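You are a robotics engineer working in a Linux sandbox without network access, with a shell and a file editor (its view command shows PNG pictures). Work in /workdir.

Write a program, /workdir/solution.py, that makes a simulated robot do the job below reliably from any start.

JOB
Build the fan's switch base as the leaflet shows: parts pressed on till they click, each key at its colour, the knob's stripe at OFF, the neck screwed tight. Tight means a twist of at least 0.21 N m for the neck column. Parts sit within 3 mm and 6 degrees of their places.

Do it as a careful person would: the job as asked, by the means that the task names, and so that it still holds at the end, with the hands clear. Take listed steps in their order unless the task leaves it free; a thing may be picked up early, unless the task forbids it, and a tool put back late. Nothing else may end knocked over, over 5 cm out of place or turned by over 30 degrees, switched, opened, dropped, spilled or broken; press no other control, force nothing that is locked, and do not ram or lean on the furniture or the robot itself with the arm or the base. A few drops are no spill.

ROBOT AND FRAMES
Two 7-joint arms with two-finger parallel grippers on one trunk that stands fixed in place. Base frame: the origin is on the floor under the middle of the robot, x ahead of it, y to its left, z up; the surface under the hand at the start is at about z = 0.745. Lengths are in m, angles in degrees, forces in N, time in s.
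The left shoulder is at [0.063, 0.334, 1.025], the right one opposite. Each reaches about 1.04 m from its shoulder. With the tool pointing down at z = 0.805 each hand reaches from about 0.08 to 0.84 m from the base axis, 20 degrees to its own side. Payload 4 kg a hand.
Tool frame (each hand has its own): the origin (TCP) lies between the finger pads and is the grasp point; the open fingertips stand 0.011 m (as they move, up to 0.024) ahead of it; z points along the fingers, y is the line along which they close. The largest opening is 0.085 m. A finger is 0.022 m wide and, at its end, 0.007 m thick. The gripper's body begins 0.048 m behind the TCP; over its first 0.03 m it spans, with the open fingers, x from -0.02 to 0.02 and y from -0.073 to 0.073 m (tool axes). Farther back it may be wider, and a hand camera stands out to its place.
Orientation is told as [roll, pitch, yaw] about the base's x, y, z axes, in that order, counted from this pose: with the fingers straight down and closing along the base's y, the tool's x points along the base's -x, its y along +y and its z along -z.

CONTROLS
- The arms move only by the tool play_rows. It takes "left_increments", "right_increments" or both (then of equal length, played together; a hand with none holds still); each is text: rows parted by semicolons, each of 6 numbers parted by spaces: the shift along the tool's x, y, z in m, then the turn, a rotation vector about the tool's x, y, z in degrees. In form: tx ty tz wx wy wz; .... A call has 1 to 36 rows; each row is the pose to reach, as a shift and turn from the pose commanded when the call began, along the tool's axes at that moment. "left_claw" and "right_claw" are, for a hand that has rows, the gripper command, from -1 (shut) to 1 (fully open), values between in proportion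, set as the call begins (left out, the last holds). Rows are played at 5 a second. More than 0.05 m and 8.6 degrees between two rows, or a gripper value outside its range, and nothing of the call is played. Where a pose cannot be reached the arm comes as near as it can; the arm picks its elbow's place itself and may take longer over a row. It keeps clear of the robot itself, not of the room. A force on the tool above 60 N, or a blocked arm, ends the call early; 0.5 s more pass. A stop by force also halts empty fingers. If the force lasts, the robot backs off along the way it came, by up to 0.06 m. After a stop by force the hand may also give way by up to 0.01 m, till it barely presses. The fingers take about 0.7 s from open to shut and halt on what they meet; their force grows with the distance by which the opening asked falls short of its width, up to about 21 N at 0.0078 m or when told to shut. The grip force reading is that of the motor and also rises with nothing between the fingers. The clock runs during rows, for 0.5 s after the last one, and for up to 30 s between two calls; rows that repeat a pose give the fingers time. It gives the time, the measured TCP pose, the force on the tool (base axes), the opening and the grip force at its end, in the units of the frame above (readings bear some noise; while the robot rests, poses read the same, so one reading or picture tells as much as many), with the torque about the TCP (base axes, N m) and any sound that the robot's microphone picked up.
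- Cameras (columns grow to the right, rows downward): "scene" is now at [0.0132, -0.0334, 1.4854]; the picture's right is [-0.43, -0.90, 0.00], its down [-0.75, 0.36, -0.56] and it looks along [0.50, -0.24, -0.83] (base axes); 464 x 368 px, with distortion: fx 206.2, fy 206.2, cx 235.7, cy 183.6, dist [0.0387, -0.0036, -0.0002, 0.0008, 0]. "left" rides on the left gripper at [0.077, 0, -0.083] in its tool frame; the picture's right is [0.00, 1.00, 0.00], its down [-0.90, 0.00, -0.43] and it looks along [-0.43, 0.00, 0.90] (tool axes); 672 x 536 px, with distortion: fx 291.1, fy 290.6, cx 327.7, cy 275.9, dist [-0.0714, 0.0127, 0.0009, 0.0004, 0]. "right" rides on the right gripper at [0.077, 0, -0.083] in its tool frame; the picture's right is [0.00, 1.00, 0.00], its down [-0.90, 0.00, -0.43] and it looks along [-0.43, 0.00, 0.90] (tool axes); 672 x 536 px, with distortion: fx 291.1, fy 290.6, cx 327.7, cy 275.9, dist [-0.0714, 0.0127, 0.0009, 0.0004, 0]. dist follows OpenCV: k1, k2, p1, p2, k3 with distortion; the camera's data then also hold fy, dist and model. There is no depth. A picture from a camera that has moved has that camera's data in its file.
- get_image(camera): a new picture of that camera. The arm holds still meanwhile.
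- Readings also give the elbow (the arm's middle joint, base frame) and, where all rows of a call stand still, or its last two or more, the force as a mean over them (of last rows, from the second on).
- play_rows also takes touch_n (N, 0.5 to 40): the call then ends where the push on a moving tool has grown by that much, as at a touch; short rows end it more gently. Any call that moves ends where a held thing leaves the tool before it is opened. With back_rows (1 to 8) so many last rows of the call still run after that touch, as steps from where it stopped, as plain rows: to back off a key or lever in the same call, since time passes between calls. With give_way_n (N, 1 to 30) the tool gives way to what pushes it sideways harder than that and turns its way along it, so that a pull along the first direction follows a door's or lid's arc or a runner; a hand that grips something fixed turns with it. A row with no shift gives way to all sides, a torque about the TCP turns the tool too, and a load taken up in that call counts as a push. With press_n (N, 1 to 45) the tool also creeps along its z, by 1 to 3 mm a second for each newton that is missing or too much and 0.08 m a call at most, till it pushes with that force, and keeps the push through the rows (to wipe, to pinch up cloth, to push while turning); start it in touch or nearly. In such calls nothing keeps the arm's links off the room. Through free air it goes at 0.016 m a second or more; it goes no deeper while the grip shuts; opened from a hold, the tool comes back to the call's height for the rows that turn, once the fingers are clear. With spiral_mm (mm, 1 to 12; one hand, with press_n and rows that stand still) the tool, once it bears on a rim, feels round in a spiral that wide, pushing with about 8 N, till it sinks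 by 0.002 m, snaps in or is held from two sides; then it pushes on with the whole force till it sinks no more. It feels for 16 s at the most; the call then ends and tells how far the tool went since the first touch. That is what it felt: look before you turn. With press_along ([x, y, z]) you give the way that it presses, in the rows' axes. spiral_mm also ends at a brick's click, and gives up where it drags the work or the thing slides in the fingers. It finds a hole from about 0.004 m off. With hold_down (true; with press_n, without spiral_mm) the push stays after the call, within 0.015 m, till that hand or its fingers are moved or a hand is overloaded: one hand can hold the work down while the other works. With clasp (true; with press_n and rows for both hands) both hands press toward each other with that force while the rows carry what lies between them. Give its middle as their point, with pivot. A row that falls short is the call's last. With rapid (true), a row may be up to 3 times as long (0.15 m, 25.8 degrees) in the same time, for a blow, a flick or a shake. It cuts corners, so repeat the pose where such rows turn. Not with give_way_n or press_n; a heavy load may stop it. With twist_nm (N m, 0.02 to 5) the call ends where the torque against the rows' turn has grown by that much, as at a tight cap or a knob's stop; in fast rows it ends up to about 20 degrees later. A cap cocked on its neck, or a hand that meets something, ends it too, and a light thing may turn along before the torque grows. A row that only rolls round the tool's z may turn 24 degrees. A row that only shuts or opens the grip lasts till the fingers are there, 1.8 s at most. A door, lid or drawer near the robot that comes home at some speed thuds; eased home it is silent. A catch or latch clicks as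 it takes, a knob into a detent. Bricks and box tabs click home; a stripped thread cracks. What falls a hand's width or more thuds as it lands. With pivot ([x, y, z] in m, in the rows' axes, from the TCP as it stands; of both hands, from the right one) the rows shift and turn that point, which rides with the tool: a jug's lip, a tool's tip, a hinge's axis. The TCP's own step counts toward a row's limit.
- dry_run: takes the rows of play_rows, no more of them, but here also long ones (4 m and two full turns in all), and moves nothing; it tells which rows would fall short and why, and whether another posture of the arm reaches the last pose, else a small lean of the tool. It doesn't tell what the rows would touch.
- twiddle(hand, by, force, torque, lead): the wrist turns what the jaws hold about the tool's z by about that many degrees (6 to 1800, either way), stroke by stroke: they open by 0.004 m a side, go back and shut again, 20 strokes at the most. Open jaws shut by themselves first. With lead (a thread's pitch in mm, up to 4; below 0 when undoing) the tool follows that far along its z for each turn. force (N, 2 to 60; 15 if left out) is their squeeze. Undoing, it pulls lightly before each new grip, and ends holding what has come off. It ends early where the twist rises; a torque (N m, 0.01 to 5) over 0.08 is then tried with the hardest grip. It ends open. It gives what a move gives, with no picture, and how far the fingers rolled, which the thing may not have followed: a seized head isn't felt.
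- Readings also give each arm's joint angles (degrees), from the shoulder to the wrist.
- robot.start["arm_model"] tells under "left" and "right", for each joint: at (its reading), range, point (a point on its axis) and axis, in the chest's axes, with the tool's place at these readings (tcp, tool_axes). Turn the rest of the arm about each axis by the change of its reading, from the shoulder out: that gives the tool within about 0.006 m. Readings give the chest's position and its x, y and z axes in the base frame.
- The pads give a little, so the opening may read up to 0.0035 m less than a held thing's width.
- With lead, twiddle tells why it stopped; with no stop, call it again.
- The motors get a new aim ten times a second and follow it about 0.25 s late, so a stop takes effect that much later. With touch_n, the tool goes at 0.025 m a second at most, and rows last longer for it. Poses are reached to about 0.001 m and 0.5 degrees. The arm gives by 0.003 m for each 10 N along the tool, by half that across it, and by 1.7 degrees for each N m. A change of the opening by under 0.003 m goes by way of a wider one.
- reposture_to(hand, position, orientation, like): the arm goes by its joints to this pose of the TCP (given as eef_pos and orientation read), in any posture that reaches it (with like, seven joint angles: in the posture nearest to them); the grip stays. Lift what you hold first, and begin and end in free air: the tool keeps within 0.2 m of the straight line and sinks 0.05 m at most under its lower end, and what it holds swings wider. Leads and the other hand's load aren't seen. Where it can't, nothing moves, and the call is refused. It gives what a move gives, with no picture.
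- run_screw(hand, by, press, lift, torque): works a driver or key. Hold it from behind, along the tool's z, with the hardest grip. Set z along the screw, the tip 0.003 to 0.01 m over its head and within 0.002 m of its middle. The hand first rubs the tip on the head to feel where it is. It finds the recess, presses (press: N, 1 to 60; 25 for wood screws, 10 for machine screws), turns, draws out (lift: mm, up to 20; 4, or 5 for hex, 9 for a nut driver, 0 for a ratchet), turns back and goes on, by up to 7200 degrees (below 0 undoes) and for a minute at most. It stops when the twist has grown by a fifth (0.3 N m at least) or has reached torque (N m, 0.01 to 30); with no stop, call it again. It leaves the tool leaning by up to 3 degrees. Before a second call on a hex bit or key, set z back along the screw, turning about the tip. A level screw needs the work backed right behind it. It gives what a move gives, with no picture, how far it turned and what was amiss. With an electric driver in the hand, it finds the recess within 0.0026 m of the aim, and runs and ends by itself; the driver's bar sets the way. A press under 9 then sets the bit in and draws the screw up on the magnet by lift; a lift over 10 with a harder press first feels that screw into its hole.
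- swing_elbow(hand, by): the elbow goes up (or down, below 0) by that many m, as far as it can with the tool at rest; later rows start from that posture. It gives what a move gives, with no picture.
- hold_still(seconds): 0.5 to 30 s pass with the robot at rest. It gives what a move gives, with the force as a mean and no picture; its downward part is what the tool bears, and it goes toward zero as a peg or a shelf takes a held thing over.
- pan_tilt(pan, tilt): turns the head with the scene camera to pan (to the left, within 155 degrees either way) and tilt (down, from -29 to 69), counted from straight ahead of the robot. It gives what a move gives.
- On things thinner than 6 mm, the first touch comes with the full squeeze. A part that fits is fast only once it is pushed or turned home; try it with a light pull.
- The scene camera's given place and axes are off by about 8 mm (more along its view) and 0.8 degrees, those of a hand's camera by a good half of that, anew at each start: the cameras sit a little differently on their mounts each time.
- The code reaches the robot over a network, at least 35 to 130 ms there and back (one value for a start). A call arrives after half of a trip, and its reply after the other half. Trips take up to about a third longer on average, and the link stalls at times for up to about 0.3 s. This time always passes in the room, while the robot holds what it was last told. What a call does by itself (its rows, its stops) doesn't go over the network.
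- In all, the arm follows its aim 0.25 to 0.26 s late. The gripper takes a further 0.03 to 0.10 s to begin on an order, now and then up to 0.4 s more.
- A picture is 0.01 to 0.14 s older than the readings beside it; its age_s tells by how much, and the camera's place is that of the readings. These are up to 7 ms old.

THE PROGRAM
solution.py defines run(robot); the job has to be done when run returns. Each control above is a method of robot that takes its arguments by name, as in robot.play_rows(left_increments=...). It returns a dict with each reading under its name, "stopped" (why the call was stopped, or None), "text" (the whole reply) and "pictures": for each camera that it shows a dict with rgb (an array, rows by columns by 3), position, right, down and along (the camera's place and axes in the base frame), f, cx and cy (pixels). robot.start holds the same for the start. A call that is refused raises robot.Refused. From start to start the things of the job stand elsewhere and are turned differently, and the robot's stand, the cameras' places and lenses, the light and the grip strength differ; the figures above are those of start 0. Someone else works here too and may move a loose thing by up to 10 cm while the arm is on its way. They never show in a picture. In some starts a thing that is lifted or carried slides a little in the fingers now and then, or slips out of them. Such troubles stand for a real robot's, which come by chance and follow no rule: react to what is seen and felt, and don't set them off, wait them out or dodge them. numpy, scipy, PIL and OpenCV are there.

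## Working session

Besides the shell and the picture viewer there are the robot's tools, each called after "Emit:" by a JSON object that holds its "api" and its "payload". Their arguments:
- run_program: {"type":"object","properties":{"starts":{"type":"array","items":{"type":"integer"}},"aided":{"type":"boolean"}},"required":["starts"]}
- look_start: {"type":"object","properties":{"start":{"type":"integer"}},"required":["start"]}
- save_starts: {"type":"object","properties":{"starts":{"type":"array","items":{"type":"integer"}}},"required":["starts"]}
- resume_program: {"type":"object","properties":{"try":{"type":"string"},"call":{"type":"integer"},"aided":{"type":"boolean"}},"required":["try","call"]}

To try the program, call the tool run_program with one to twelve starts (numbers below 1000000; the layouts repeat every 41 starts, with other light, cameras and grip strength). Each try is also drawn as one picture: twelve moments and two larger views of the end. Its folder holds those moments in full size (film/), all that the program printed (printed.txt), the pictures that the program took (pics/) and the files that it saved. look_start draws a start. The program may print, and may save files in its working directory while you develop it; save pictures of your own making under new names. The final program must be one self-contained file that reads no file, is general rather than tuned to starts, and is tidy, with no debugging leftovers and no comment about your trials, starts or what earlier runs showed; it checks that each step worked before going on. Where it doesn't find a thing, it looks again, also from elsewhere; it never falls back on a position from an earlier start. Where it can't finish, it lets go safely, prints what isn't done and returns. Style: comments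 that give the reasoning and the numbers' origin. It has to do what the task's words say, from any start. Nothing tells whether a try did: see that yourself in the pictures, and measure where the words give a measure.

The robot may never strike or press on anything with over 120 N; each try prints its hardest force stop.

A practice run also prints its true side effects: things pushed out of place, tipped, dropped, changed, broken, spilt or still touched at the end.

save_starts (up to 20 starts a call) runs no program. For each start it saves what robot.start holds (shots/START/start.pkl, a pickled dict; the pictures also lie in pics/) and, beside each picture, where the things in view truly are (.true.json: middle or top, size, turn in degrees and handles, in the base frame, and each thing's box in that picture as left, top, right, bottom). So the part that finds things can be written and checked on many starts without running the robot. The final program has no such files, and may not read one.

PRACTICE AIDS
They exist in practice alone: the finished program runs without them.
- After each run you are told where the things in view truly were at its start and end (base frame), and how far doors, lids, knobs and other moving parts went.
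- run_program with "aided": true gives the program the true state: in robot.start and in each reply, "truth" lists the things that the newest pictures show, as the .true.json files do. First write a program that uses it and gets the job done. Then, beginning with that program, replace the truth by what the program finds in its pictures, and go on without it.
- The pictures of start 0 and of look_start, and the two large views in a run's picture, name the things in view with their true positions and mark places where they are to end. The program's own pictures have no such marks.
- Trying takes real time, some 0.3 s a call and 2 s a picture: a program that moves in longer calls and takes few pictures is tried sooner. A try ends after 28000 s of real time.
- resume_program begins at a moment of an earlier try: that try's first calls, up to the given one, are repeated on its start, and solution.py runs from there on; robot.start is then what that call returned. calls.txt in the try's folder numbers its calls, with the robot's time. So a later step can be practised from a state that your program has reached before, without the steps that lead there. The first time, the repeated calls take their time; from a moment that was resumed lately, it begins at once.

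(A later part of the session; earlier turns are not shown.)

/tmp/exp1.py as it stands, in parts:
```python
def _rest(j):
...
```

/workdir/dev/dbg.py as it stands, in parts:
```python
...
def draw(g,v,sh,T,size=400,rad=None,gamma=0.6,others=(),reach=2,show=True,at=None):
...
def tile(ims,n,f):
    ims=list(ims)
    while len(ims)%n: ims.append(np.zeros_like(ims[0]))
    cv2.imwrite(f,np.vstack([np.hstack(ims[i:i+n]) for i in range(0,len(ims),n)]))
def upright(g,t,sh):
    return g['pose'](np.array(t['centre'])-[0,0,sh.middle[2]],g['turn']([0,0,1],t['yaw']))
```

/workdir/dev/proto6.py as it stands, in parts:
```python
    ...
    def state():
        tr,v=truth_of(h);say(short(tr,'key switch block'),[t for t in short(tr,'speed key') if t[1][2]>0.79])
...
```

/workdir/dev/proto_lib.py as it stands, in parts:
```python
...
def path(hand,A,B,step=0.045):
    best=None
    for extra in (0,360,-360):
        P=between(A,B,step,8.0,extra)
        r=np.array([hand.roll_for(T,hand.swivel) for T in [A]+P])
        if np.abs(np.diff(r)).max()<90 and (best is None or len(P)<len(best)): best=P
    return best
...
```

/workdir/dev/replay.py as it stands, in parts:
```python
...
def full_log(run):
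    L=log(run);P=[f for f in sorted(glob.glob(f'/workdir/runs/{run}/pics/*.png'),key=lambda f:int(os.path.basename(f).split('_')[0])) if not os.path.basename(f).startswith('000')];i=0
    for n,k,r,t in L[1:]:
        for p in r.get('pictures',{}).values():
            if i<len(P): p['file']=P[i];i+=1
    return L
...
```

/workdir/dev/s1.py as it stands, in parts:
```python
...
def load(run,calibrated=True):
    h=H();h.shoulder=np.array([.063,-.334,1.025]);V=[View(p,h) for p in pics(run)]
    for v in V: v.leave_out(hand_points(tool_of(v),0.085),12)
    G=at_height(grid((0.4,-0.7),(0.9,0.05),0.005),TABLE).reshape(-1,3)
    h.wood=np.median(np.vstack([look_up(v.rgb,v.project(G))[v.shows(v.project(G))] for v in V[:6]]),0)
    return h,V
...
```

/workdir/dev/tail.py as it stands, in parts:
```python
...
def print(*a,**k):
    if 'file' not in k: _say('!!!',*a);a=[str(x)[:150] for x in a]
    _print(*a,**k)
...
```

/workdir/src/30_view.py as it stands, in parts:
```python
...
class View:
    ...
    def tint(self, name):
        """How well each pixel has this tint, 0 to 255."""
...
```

View /workdir/runs/020_start33/film.png

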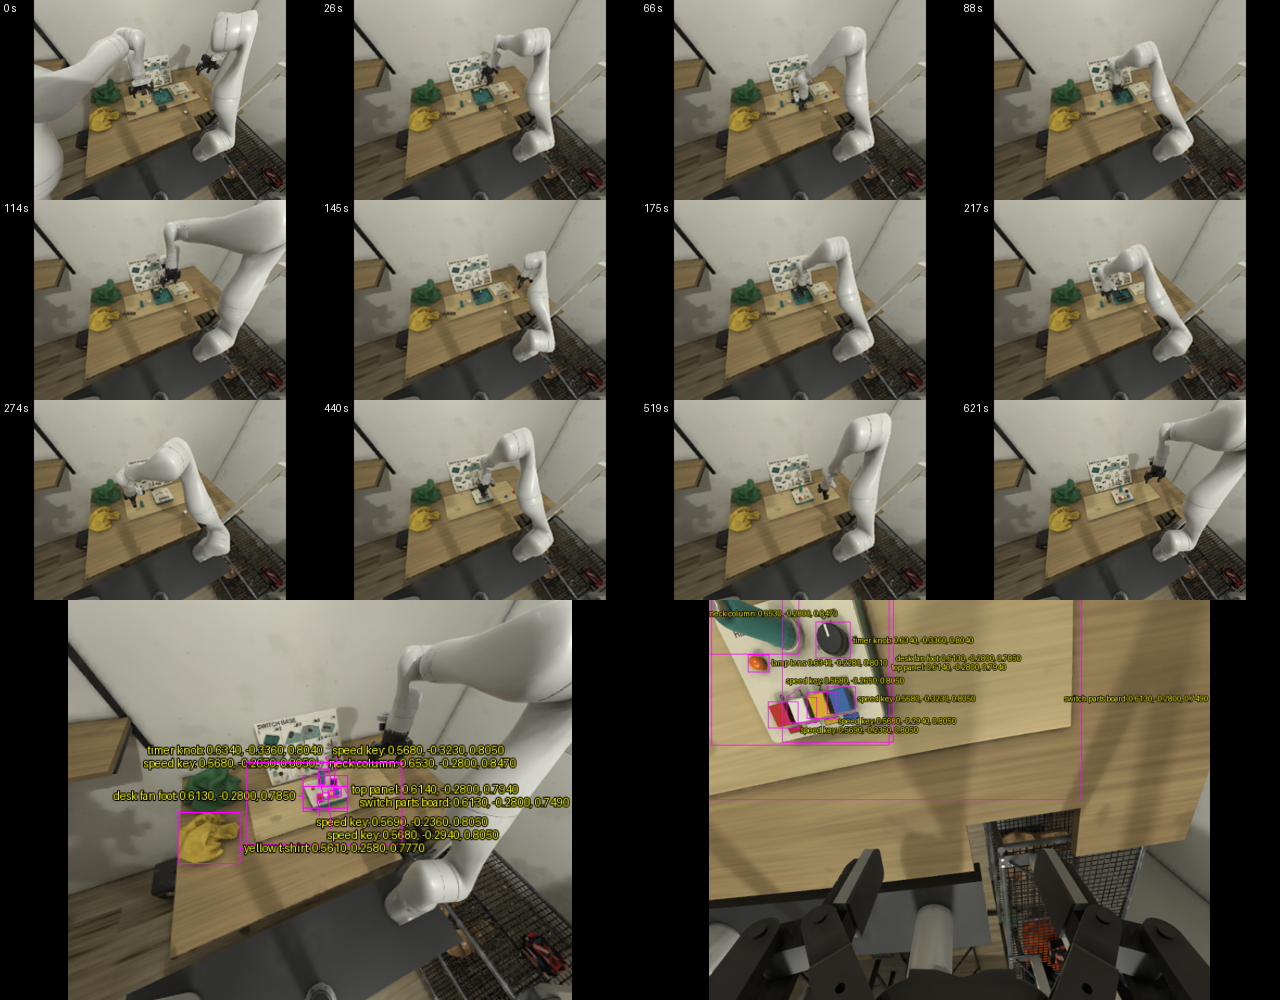

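```bash
cd /workdir
cat > /tmp/a.py <<'EOF'
import sys;sys.path.insert(0,'/workdir/dev')
from dbg import *
L=log('019_start33')
for i in (159,160): print({k:v for k,v in L[i][2].items() if k not in('truth',) and not k.startswith('left')},L[i][3])
import collections
t=collections.Counter()
for n,k,r,dt in L: t[n+('_press' if 'press_n' in k else '_touch' if 'touch_n' in k else '')]+=dt
print(t)
L=full_log('020_start33');g=load();import pickle
st=pickle.load(open('/tmp/state_019_start33_203.pkl','rb'))
class H: pass
h=H();h.mount_error=st['hand']['mount_error'];h.wood=st['hand']['wood'];ims=[]
for i,(n,k,r,dt) in enumerate(L):
    if n=='get_image' and i+203 in (248,250,253,256,262):
        v=g['View'](r['pictures']['right']|dict(rgb=cv2.imread(r['pictures']['right']['file'])[...,::-1]),h);t=[t for t in r['truth'] if 'knob' in t['name']][0]
        T=upright(g,t,g['KNOB']);out=[]
        for d in (-6,0,6):
            T1,sh=g['fit'](g['KNOB'],T@g['pose'](R=g['turn']([0,0,1],d)),[v],(3,2,1.5,1.5),(1,1,0,0,0,10));out.append(round(g['heading'](T1[:3,0]),1))
        print(i+203,t['yaw'],out,sh);ims.append(draw(g,v,g['KNOB'],T1))
tile(ims,5,'/tmp/a.png')
EOF
python /tmp/a.py
```

```text
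{'stopped': None, 'clock': 350.7, 'right_eef_pos': [0.653, -0.2797, 0.8662], 'right_orientation': [0.0, -0.7, 4.6], 'right_force': [0.3, 0.5, -0.2], 'right_mean force': [-0.08, -0.28, -0.03], 'right_ft_torque': [0.01, 0.01, 0.03], 'right_width': 0.0442, 'right_grasp_force': 0.2, 'right_joint angles': [22.9, 50.7, 38.1, 69.6, -30.8, 68.9, -160.1], 'right_elbow': [0.3662, -0.2096, 1.288], 'chest position': [-0.0001, 0.0002, 1.0249], 'chest axes': [[1.0, 0.0, 0.0], [0.0, 1.0, 0.0], [0.0, 0.0, 1.0]], 'head pan, tilt': [-21.8, 50.9], 'fingers rolled': 760.0, 'strokes': 5, 'pictures': {}} 200.6807086467743
{'stopped': 'the twist at the wrist rose to the torque asked for', 'clock': 417.9, 'right_eef_pos': [0.6528, -0.2792, 0.8657], 'right_orientation': [-1.0, -0.5, 94.7], 'right_force': [1.1, 0.3, -0.1], 'right_mean force': [0.16, 0.12, 0.22], 'right_ft_torque': [0.0, 0.0, 0.01], 'right_width': 0.0442, 'right_grasp_force': 0.1, 'right_joint angles': [13.8, 47.4, 18.6, 69.7, -15.7, 64.3, -79.5], 'right_elbow': [0.3677, -0.2619, 1.309], 'chest position': [-0.0001, 0.0002, 1.0249], 'chest axes': [[1.0, 0.0, 0.0], [0.0, 1.0, 0.0], [0.0, 0.0, 1.0]], 'head pan, tilt': [-21.8, 50.9], 'fingers rolled': 681.0, 'strokes': 6, 'pictures': {}} 229.6108753681183
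Counter({'play_rows': 562.6586222648621, 'twiddle': 430.2915840148926, 'play_rows_touch': 300.72503638267517, 'play_rows_press': 144.17061305046082, 'get_image': 112.73809218406677, 'swing_elbow': 2.804025650024414, 'start': 0})
248 -17.0 [np.float64(-19.6), np.float64(-14.8), np.float64(-8.1)] 0.09118019663559372
250 -17.0 [np.float64(-22.9), np.float64(-18.9), np.float64(-8.8)] 0.08027086799297073
253 -17.0 [np.float64(-24.0), np.float64(-17.9), np.float64(-9.3)] 0.16521931741688017
256 -89.0 [np.float64(-88.9), np.float64(-88.7), np.float64(-88.6)] 0.6591628306179256
262 -89.0 [np.float64(-99.7), np.float64(-87.5), np.float64(-83.2)] 0.1930141937220865
```

View /tmp/a.png

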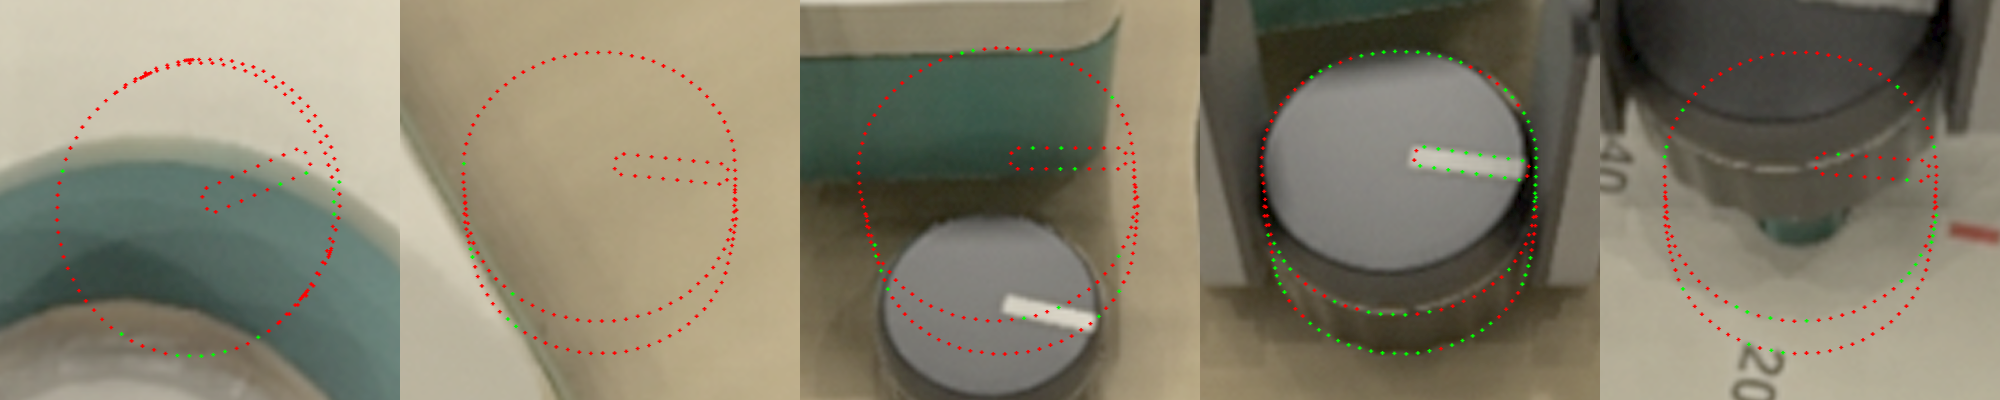

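```bash
cd /workdir; ls; wc -l src/*
```

```text
dev
pics
runs
shots
solution.py
src
start0
    9 src/00_head.py
  257 src/10_geometry.py
   92 src/20_models.py
  174 src/30_view.py
  285 src/40_scene.py
   54 src/45_parts.py
  195 src/50_hand.py
  246 src/60_plan.py
  440 src/70_job.py
 1752 total
```

```bash
cd /workdir; cat src/70_job*
```

```text
# ----------------------------------------------------------------------------------------------
# Keeping track of the bench
# ----------------------------------------------------------------------------------------------
class Lookout:
    """Moves the working hand about and keeps the scene up to date from its pictures."""

    def __init__(self, hand, parts):
        self.hand = hand
        self.foot, self.leaflet = Thing("foot", FOOT), Thing("leaflet", LEAFLET)
        self.loose = sorted(parts, key=lambda part: -np.prod(part.shape.hi - part.shape.lo))     # a big thing, once found, explains look-alikes on it
        self.scene = Scene([self.foot, self.leaflet] + self.loose)

    def go(self, goal, opening=None):
        hand = self.hand
        hand.move(route(hand, Room(self.scene, hand.load), goal, max(hand.width, opening or 0)), opening)

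    def picture_from(self, T):
        hand = self.hand
        self.go(T, None if hand.load else OPEN)
        if abs(hand.swivel) > 20:           # the elbow drifts; reach and roll are worked out for it being on top
            hand.call("swing_elbow", hand=hand.name, by=0.2)
        return hand.picture()

    def look(self, place, size, side=0, left_out=()):
        """A picture of a place, a little aslant; `side` is how far round from the robot's side."""
        sight = leaning(heading(place - self.hand.shoulder) + side, 30 if side else 15)
        return self.picture_from(viewpoint(self.hand, self.scene, place, size, sight, left_out))

    def survey(self, offset=0):
        """Six overlapping pictures of the whole bench, from above the leaflet's height."""
        views = []
        for radius, distance, lean, bearings in ((0.46, 0.38, 0, (-28, 8, 44)), (0.8, 0.4, 24, (34, 6, -22))):
            for bearing in np.add(bearings, offset):
                place = np.r_[self.hand.shoulder[:2], TABLE] + turn(EZ, bearing) @ EX * radius
                views.append(self.picture_from(viewing(place, distance, tool_axes(180 + bearing, leaning(bearing, lean)))))
        return views

    def get_bearings(self):
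        """Find everything. The foot's many edges, seen from four sides, also tell how the camera
        sits on the hand, which takes the error of later fits from about 6 mm down to 0.5."""
        hand, scene, foot = self.hand, self.scene, self.foot
        for offset in (0, 9, -9):
            hand.mount_error = np.eye(4)
            views = self.survey(offset)
            places = at_height(grid((0.4, -0.7), (0.9, 0.05), 0.005), TABLE).reshape(-1, 3)        # mostly bare wood
            hand.wood = np.median(np.vstack([look_up(v.rgb, v.project(places))[v.shows(v.project(places))] for v in views]), 0)
            T = scene.search(Thing("foot", FOOT_HULL, period=180), views)[0]
            if T is None:
                continue
            T = pose(np.r_[T[:2, 3], TABLE + BOARD_THICKNESS], turn(EZ, heading(T[:3, 0])))
            for yaw, lean, distance in ((95, 22, 0.25), (170, -18, 0.25), (265, 22, 0.25), (225, -10, 0.22)):
                views.append(self.picture_from(viewing(T[:3, 3] + 0.02 * EZ, distance, tool_axes(yaw, leaning(yaw, lean)))))
            T = fit(FOOT_HULL, T, views, (16, 12, 8, 5, 3, 3), (20, 20, 0, 0, 0, 10), tint="teal", calibrate=hand)[0]
            T = max((fit(FOOT, T @ pose(R=turn(EZ, yaw)), views[6:], (2,), (1, 1, 0, 0, 0, 1)) for yaw in (0, 180)), key=lambda f: f[1])[0]
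            T, share = fit(FOOT, T, views, (2, 2, 1.5, 1.5, 1.5, 1.5), (10, 10, 0, 0, 0, 5), calibrate=hand)
            if share > 0.45:
                break
        else:
            raise Trouble("the foot is not to be found")
        foot.T = T
        scene.board = fit(BOARD, shifted(T, -BOARD_THICKNESS * EZ), views, (4, 3, 2), (10, 10, 0, 0, 0, 3))[0]
        self.leaflet.T = scene.find_leaflet(foot, views)
        self.search_missing(views)
        scene.map_bench(views)

    def search_missing(self, views):
        for part in self.loose:
            if part.T is None:
                T, merit = self.scene.search(part, views)
                part.T = T if merit > FOUND - 0.1 else None         # a close look has the last word

    def spot(self, part, views):
        """Find a part anew in these close pictures, the last being the newest. Says whether it lies as
        was thought; its pose becomes None if it is not there at all."""
        scene, before = self.scene, part.T
        T, merit = scene.search(part, views, part.middle, 0.012)
        if T is not None and score(scene.evidence(part, views[-1:]), T[None])[0] < UNSURE + 0.1:
            merit = 0
        if merit < SURE and (wider := scene.search(part, views[-1:], part.middle, 0.13))[1] > merit + 0.05:
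            (T, merit), views = wider, views[-1:]
        part.T = part.likest(scene.measure(part, T, views), before) if merit > FOUND else None
        return part.T is not None and part.apart(before) < 0.004

    def check_others(self, view, busy):
        """Someone may have moved a part: drop those that this picture shows to be gone, and seek them in it."""
        for part in self.loose:
            if part is not busy and part.T is not None and score(self.scene.evidence(part, [view]), part.T[None])[0] < 0.15:
                T, merit = self.scene.search(part, [view], part.middle, 0.13)
                part.T = T if merit > FOUND else None

    def find(self, part):
        """Look at a part from near by, seeking it ever farther if it is not where it was. Gives the picture."""
        last = None if part.T is None else part.T.copy()
        for side, size, offset in ((0, 0, None), (0, 0.13, None), (90, 0.1, None), (-90, 0.1, None), (0, 0, 0), (0, 0, 12), (0, 0, -12)):
            if offset is not None:
                self.search_missing(self.survey(offset))
            elif size and last is not None:
                part.T = last
                self.spot(part, [self.look(part.middle, size, side, [part])])
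            for _ in range(2):
                if part.T is not None:
                    aimed_at, view = part.middle, self.look(part.middle, part.shape.radius, side, [part])
                    self.check_others(view, part)
                    self.spot(part, [view])
                    if part.T is not None and np.linalg.norm(part.middle - aimed_at) < 0.04:
                        return view
            part.T = None
        raise Trouble("it is not to be found")

    def fit_foot(self, views, shape=None, left_out=None):
        """The foot stands loose and shifts as parts go in. Its edges run only 3 mm apart, so the fit is
        begun from several places. Gives the share of its edges that were found."""
        foot, shape = self.foot, shape or self.foot.shape
        hiding = self.scene.hiding(foot, foot.T, self.hand.load, left_out)
        starts = [shifted(foot.T, np.r_[xy, 0]) for xy in np.vstack([[0, 0], circle(3 * MM, n=6)])]
        T = max((fit(shape, T, views, (3, 2), (3, 3, 0, 0, 0, 2), hiding) for T in starts), key=lambda f: f[1])[0]
        T, share = fit(shape, T, views, (2, 1.5, 1.5), (3, 3, 0, 0, 0, 2), hiding)
        if share > 0.35:
            foot.T = T
        return share

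    def track_foot(self, view):
        """Says whether the foot is in this picture about where it was. If not, it is sought from higher up."""
        if self.fit_foot([view]) > 0.35:
            return True
        foot, known = self.foot, self.foot.T
        self.hand.slide(0.07 * EZ)
        for side in (0, 90, -90):
            views = [self.look(foot.middle, 0.15, side, [foot])]
            if self.fit_foot(views) > 0.35:
                return False
            T = self.scene.search(foot, views, foot.middle, 0.13)[0]
            if T is not None:
                foot.T = pose(np.r_[T[:2, 3], self.scene.floor(T[:2, 3])], turn(EZ, heading(T[:3, 0])))
                if self.fit_foot(views) > 0.35:
                    return False
                foot.T = known
        raise Trouble("the foot is not to be found")

    def add_to_foot(self, part, seat):
        self.foot.shape = self.foot.shape.joined(part.shape, seat)
        if part.shape is PANEL:
            self.foot.tint = "white"
        self.loose.remove(part)
        self.scene.things.remove(part)


# ----------------------------------------------------------------------------------------------
# The job
# ----------------------------------------------------------------------------------------------
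CLICK_FORCES = (12, 16)     # N. Parts click at 8 to 12 N, and slide in the fingers from about 19
TIGHT = 0.26                # N m: a quarter above the 0.21 asked, and below what the pads can pass on
PITCH = 1.25                # mm, of the neck's thread


class Job:
    """The right hand reaches everything, so it does all the work and the left keeps out of its way."""

    def __init__(self, robot):
        readings = dict(robot.start)
        self.hand, self.idle = Hand(robot, "right", readings), Hand(robot, "left", readings)
        self.inside, self.keys, self.outside = make_parts()
        self.to_do = self.inside + self.keys + self.outside
        self.lookout = Lookout(self.hand, self.to_do)
        self.scene, self.foot, self.go = self.lookout.scene, self.lookout.foot, self.lookout.go
        self.landmarks = None

    def build(self):
        for hand in (self.idle, self.hand):         # first up, over anything that may be on the bench
            if hand.aim[2, 3] < 1.04:
                hand.slide((1.05 - hand.aim[2, 3]) * EZ, 0.04)
        self.idle.move(route(self.idle, Room(self.scene), pose((0.3, 0.42, 1.1), tool_axes(80)), OPEN))
        self.lookout.get_bearings()
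        for part in self.inside:
            self.assemble(part)
        self.read_key_places()
        for part in sorted(self.keys, key=lambda key: abs(key.seat[0])) + self.outside:
            self.assemble(part)

    def assemble(self, part):
        """Take a part and fit it. Each time it is put down for a better grasp, or lost, is one try."""
        for _ in range(9):
            try:
                grasp = self.take(part)
                if grasp.seat is not None and self.seat(part, grasp):
                    self.finish(part, grasp)
                    self.lookout.add_to_foot(part, grasp.seat)
                    self.to_do.remove(part)
                    return
                self.put_down(part, grasp.rest)
            except Trouble as trouble:
                print(f"{part.name}: {trouble}")
                self.back_off()
        raise Trouble(f"the {part.name} could not be fitted")

    # --- taking and putting down ---
    def take(self, part):
        hand, lookout = self.hand, self.lookout
        views = [lookout.find(part)]
        for _ in range(3):          # a last look from just above it, as it may have been moved meanwhile
            grasp = choose_grasp(hand, self.scene, part, self.foot.T)
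            up = grasp.way_up(part.T) * self.rise_over(part, grasp.at(part.T), grasp.opening)
            self.go(hand.drawn_in(shifted(grasp.at(part.T), up)), grasp.opening)
            views = views[-2:] + [hand.picture()]
            if lookout.spot(part, views):
                break
            if part.T is None or part.apart(hand.aim @ inv(grasp.tool), up) > 0.02:
                raise Trouble("it is no longer where it was")
        else:
            raise Trouble("it is not clear how it lies")
        T = grasp.at(part.T)
        over = hand.drawn_in(shifted(T, 0.8 * up))
        hand.play(between(hand.aim, over, 0.004) + between(over, T, 0.004), touch_n=4)
        miss = apply(inv(T), hand.pose[:3, 3])
        if np.linalg.norm(miss) > 3.5 * MM:
            raise Trouble("the fingers met something on their way down")
        hand.set_opening(0)
        if not -0.004 < hand.width - grasp.grip.width < (0.035 if grasp.skew else 0.003):
            hand.set_opening(grasp.opening)
            raise Trouble("the fingers did not close on its faces")
        # The fingers centre it between them; along their faces it stays as far off as they landed.
        hand.load, hand.held_at = part, shifted(inv(grasp.tool), -apply(inv(T), hand.pose[:3, 3]) * [1, 0, 1])
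        self.note_hold()
        hand.slide(0.025 * EZ, 0.01)
        return grasp

    def rise_over(self, part, T, opening):
        """How far the hand must rise from T for its fingertips to be well above the part."""
        tips = apply(T, np.c_[rectangle(-0.011, 0.011, -opening / 2, opening / 2), np.full(4, fingertip(opening))])
        return max(apply(part.T, part.shape.corners)[:, 2].max() - tips[:, 2].min() + 0.012, 0.03)

    def release(self, part):
        """Open as wide as there is room for, and leave the part the way the fingers came."""
        hand, room = self.hand, Room(self.scene, part)
        opening = next((w for w in np.minimum(hand.width + np.array([0.014, 0.009, 0.006]), OPEN) if room.beside(hand.pose, w) > MM), hand.width + 0.0045)
        hand.let_go(opening)
        hand.slide(unit(EZ - hand.aim[2, 1] * hand.aim[:3, 1]) * self.rise_over(part, hand.aim, opening), 0.012)

    def put_down(self, part, rest):
        hand = self.hand
        self.go(hand.drawn_in(shifted(choose_rest(hand, self.scene, part, rest), 0.014 * EZ)))
        hand.feel(-0.024 * EZ, 2, 0.002)
        self.release(part)

    def back_off(self):
        """After trouble: get clear, and put down what is still held."""
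        hand = self.hand
        try:
            hand.slide(0.04 * EZ, 0.01)
            if hand.load:
                self.put_down(hand.load, UPRIGHT)
        except Trouble:
            if hand.load:           # no better place: set it down on whatever is below
                hand.feel(-0.15 * EZ, 2, 0.004)
                self.release(hand.load)

    # --- fitting ---
    def seat(self, part, grasp):
        """Bring the held part down into its place. False if it is better put down and taken anew."""
        hand = self.hand

        def over_seat(height, aside=0.0):
            return shifted(self.foot.T @ grasp.seat @ inv(hand.held_at), height * EZ + aside * self.foot.T[:3, 1])

        for _ in range(3):
            # The panel would hide the foot from above its place, so the look is taken from before it.
            T, room = over_seat(part.catch + 0.010, -0.13 * (part.shape is PANEL)), Room(self.scene, part)
            while part.shape is PANEL and room.free(T, hand.width, part, hand.held_at) < 0.01:
                T = shifted(T, 0.01 * EZ)
            self.go(T)
            view = hand.picture()
            if not self.check_hold(view):
                return False
            if self.lookout.track_foot(view):
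                if gap(hand.aim, over_seat(part.catch + 0.010)) > 0.008:
                    self.go(over_seat(part.catch + 0.008))
                if self.sink(part, over_seat):
                    return True
                hand.move(between(hand.aim, shifted(hand.aim, EZ * (part.catch + 0.010)), 0.006))
        return False

    def note_hold(self):
        """While the part still lies as it was found, note where its edges show: a point on either side
        of each, in tool axes, and the colour step between the two."""
        hand = self.hand
        view = hand.picture().with_load()
        _, points, rate, offset, strength = match_edges(view, hand.load.shape, hand.pose @ hand.held_at, 2.5)
        pixel = rate / (rate ** 2).sum(1, keepdims=True)
        pairs = np.array([points + (offset + side)[:, None] * pixel for side in (-0.7, 0.7)])[:, strength > 0.4]
        self.landmarks = apply(inv(hand.pose), pairs), colour_step(view, pairs[:, None])[0], hand.held_at

    def check_hold(self, view):
        """See whether those edges have moved. A part that has slid a little along the fingers is allowed
        for; says False if it has turned in them or slid far."""
        hand = self.hand
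        pairs, before, hand.held_at = self.landmarks
        ways = np.array(list(itertools.product(range(-3, 4), np.arange(0, 14, 0.5), (0, -2, 2, -4, 4, -7, 7, -10, 10, -15, 15))))
        pad = (fingertip(hand.width) - 0.008) * EZ
        slides = np.array([shifted(turned(np.eye(4), turn(EY, a), pad), [x * MM, 0, z * MM]) for x, z, a in ways])
        kept = np.minimum(colour_step(view, np.array([place_all(hand.pose @ slides, side) for side in pairs])), before) / (before + 3)
        merit = kept.sum(1) * (1 - np.abs(ways) @ [0.015, 0.002, 0.008])         # weight draws a part down, and seldom aside
        best, still = merit.argmax(), np.abs(ways).sum(1).argmin()
        if merit[best] < merit[still] + 3 + 0.04 * len(before):
            return True
        hand.held_at = slides[best] @ hand.held_at
        return abs(ways[best, 2]) < 3 and ways[best, 1] < 7

    def sink(self, part, over_seat):
        """Lower the part by feel. Where it lands on a rim, the hand feels round for the way in; that
        must not be done to a part that is in, as it would drag the foot along."""
        hand, hand.heard = self.hand, ""
        gentle = self.levers(part)
        step, touch, press = (0.001, 1.5, 4) if gentle else (0.002, 2.5, 8)
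        down = 0.0075 if part.shape is NECK else 0.003      # the neck comes to rest on its thread, 4.5 mm up

        def height():
            return hand.pose[2, 3] - over_seat(0)[2, 3]

        start = over_seat(part.catch + 0.005)
        hand.play(between(hand.aim, start, 0.002) + [start], touch_n=touch)
        for _ in range(3):
            if not hand.feel(-(height() + 0.006) * EZ, touch, step) and "snap" not in hand.heard:
                return False
            if height() < down or "snap" in hand.heard:
                return True
            if height() > part.catch + 0.006:
                return False
            if not hand.play([hand.aim] * 4, press_n=press, spiral_mm=3) and height() > down + 0.0012:
                return False
            if height() < down + 0.0012 or "snap" in hand.heard:
                return True
        return False

    def levers(self, part):
        """An outer key, pressed by itself, levers the switch block out of its catches."""
        return part in self.keys and abs(part.seat[0]) > 0.03

    def finish(self, part, grasp):
        """Make the seated part fast, let go, and see that it sits right."""
        hand = self.hand
        if part.shape is NECK:
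            self.screw(part)
        else:
            if not self.levers(part):
                self.push(CLICK_FORCES if part.button is not None else CLICK_FORCES[:1])
            self.release(part)
        self.inspect(part, grasp.seat)
        if part.button is not None and "snap" not in hand.heard and not self.levers(part):
            self.press_home(part, grasp.seat)
        if part in self.keys and hand.heard.rfind("pop") > hand.heard.rfind("snap"):
            # The block has sprung out: both inner keys at once take it home again.
            if not self.press(pose((0, part.seat[1], part.seat[2] + 0.014), tool_axes(-90)), 0.0225, CLICK_FORCES):
                raise Trouble("the switch block has come loose")

    def push(self, forces):
        """Push down, harder each time, till something clicks. The arm gives 0.55 mm for each newton."""
        for force in forces:
            if "snap" not in self.hand.heard:
                self.hand.feel(-(0.005 + 0.00055 * force) * EZ, force, 0.0012)
        return "snap" in self.hand.heard

    def press(self, tips, opening, forces):
        """Push with the fingertips at this pose in the foot's frame. Says whether it clicked."""
        hand = self.hand
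        T = self.foot.T @ shifted(tips, fingertip(opening) * EZ)
        self.go(shifted(T, 0.03 * EZ))
        hand.move(between(hand.aim, shifted(T, 0.028 * EZ), 0.01) * 3, opening)
        hand.move(between(hand.aim, shifted(T, 0.006 * EZ), 0.008))
        hand.heard = ""
        hand.feel(-0.012 * EZ, 1.5, 0.001)
        clicked = self.push(forces)
        hand.slide(0.035 * EZ, 0.012)
        return clicked

    def press_home(self, part, seat):
        """Click a part in with the fingertips. For an outer key one finger presses it while the other
        stands over the far inner key, and takes the load as soon as the outer one has sunk."""
        for forces in (CLICK_FORCES, CLICK_FORCES[1:], CLICK_FORCES[1:]):
            tips, opening = pose(apply(seat, part.button), self.foot.T[:3, :3].T @ self.hand.aim[:3, :3]), 0.0
            if self.levers(part):
                tips, opening = pose(tips[:3, 3] * [1 / 3, 1, 1], turn(EY, -0.3 * np.sign(part.seat[0])) @ tool_axes(-90)), 0.051
            if self.press(tips, opening, forces if self.levers(part) else [f + 4 for f in forces]):
                return
            self.inspect(part, seat)
        raise Trouble("it does not click")

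    def screw(self, neck):
        """Turn the neck down its thread, some four turns, till it is tight."""
        hand, turned_by = self.hand, 0
        neck.T, hand.load = hand.pose @ hand.held_at, None
        for torque in (TIGHT, TIGHT, TIGHT - 0.03):
            reply = hand.call("twiddle", hand=hand.name, by=1700 if turned_by < 1000 else 360, force=30, torque=torque, lead=1.2 * PITCH)
            hand.aim, turned_by = hand.pose, turned_by + reply["fingers rolled"]
            if "twist" in (reply["stopped"] or "") and turned_by > 1000:
                break
        else:
            raise Trouble("it does not come tight")
        hand.slide(self.rise_over(neck, hand.aim, hand.width) * EZ, 0.012)

    def inspect(self, part, seat):
        """A picture from where the hand is: the part has to be in its place in the foot."""
        view = self.hand.picture()
        self.lookout.fit_foot([view], self.foot.shape.joined(part.shape, seat), part)
        part.T = self.scene.refine(part, self.foot.T @ seat, [view], (3, 2, 1.5), (2, 2, 0, 0, 0, 3))[0]
        if score(self.scene.evidence(part, [view]), part.T[None])[0] < 0.2 or part.apart(self.foot.T @ seat) > 0.003:
            raise Trouble("it is not in its place")

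    def read_key_places(self):
        """Each key goes above the patch of its colour on the panel."""
        places = np.array([(x, COLOUR_MARK_Y, 38.8) for x in KEY_PLACES]) * MM
        spots = places[:, None] + at_height(grid((-8, -2), (9, 3), 2).reshape(-1, 2), 0.0) * MM
        for side in (0, 60, -60):
            view = self.lookout.look(apply(self.foot.T, places.mean(0)), 0.08, side, [self.foot])
            if self.lookout.track_foot(view):
                pixels = view.project(apply(self.foot.T, spots))
                match = np.array([(look_up(view.tint(key.tint), pixels) / 255 * view.shows(pixels)).mean(1) for key in self.keys])
                order = max(itertools.permutations(range(4)), key=lambda order: match[range(4), order].sum())
                if np.sort(match[range(4), order])[1] > 0.5:        # three clear patches settle the fourth
                    for key, i in zip(self.keys, order):
                        key.seat[0] = places[i, 0]
                    return
        raise Trouble("the colours on the panel cannot be read")

    def withdraw(self):
        """Leave the work with the hand empty and well clear of it."""
        if self.hand.load:
            self.back_off()
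        self.go(pose(self.hand.shoulder + [0.4, -0.12, 0], tool_axes(170)), OPEN)


def run(robot):
    job = Job(robot)
    for step in (job.build, job.withdraw):
        try:
            step()
        except Trouble as trouble:
            print(f"Stopped: {trouble}.")
    print("Not fitted: " + ", ".join(part.name for part in job.to_do) + "." if job.to_do else "The switch base is built.")
```

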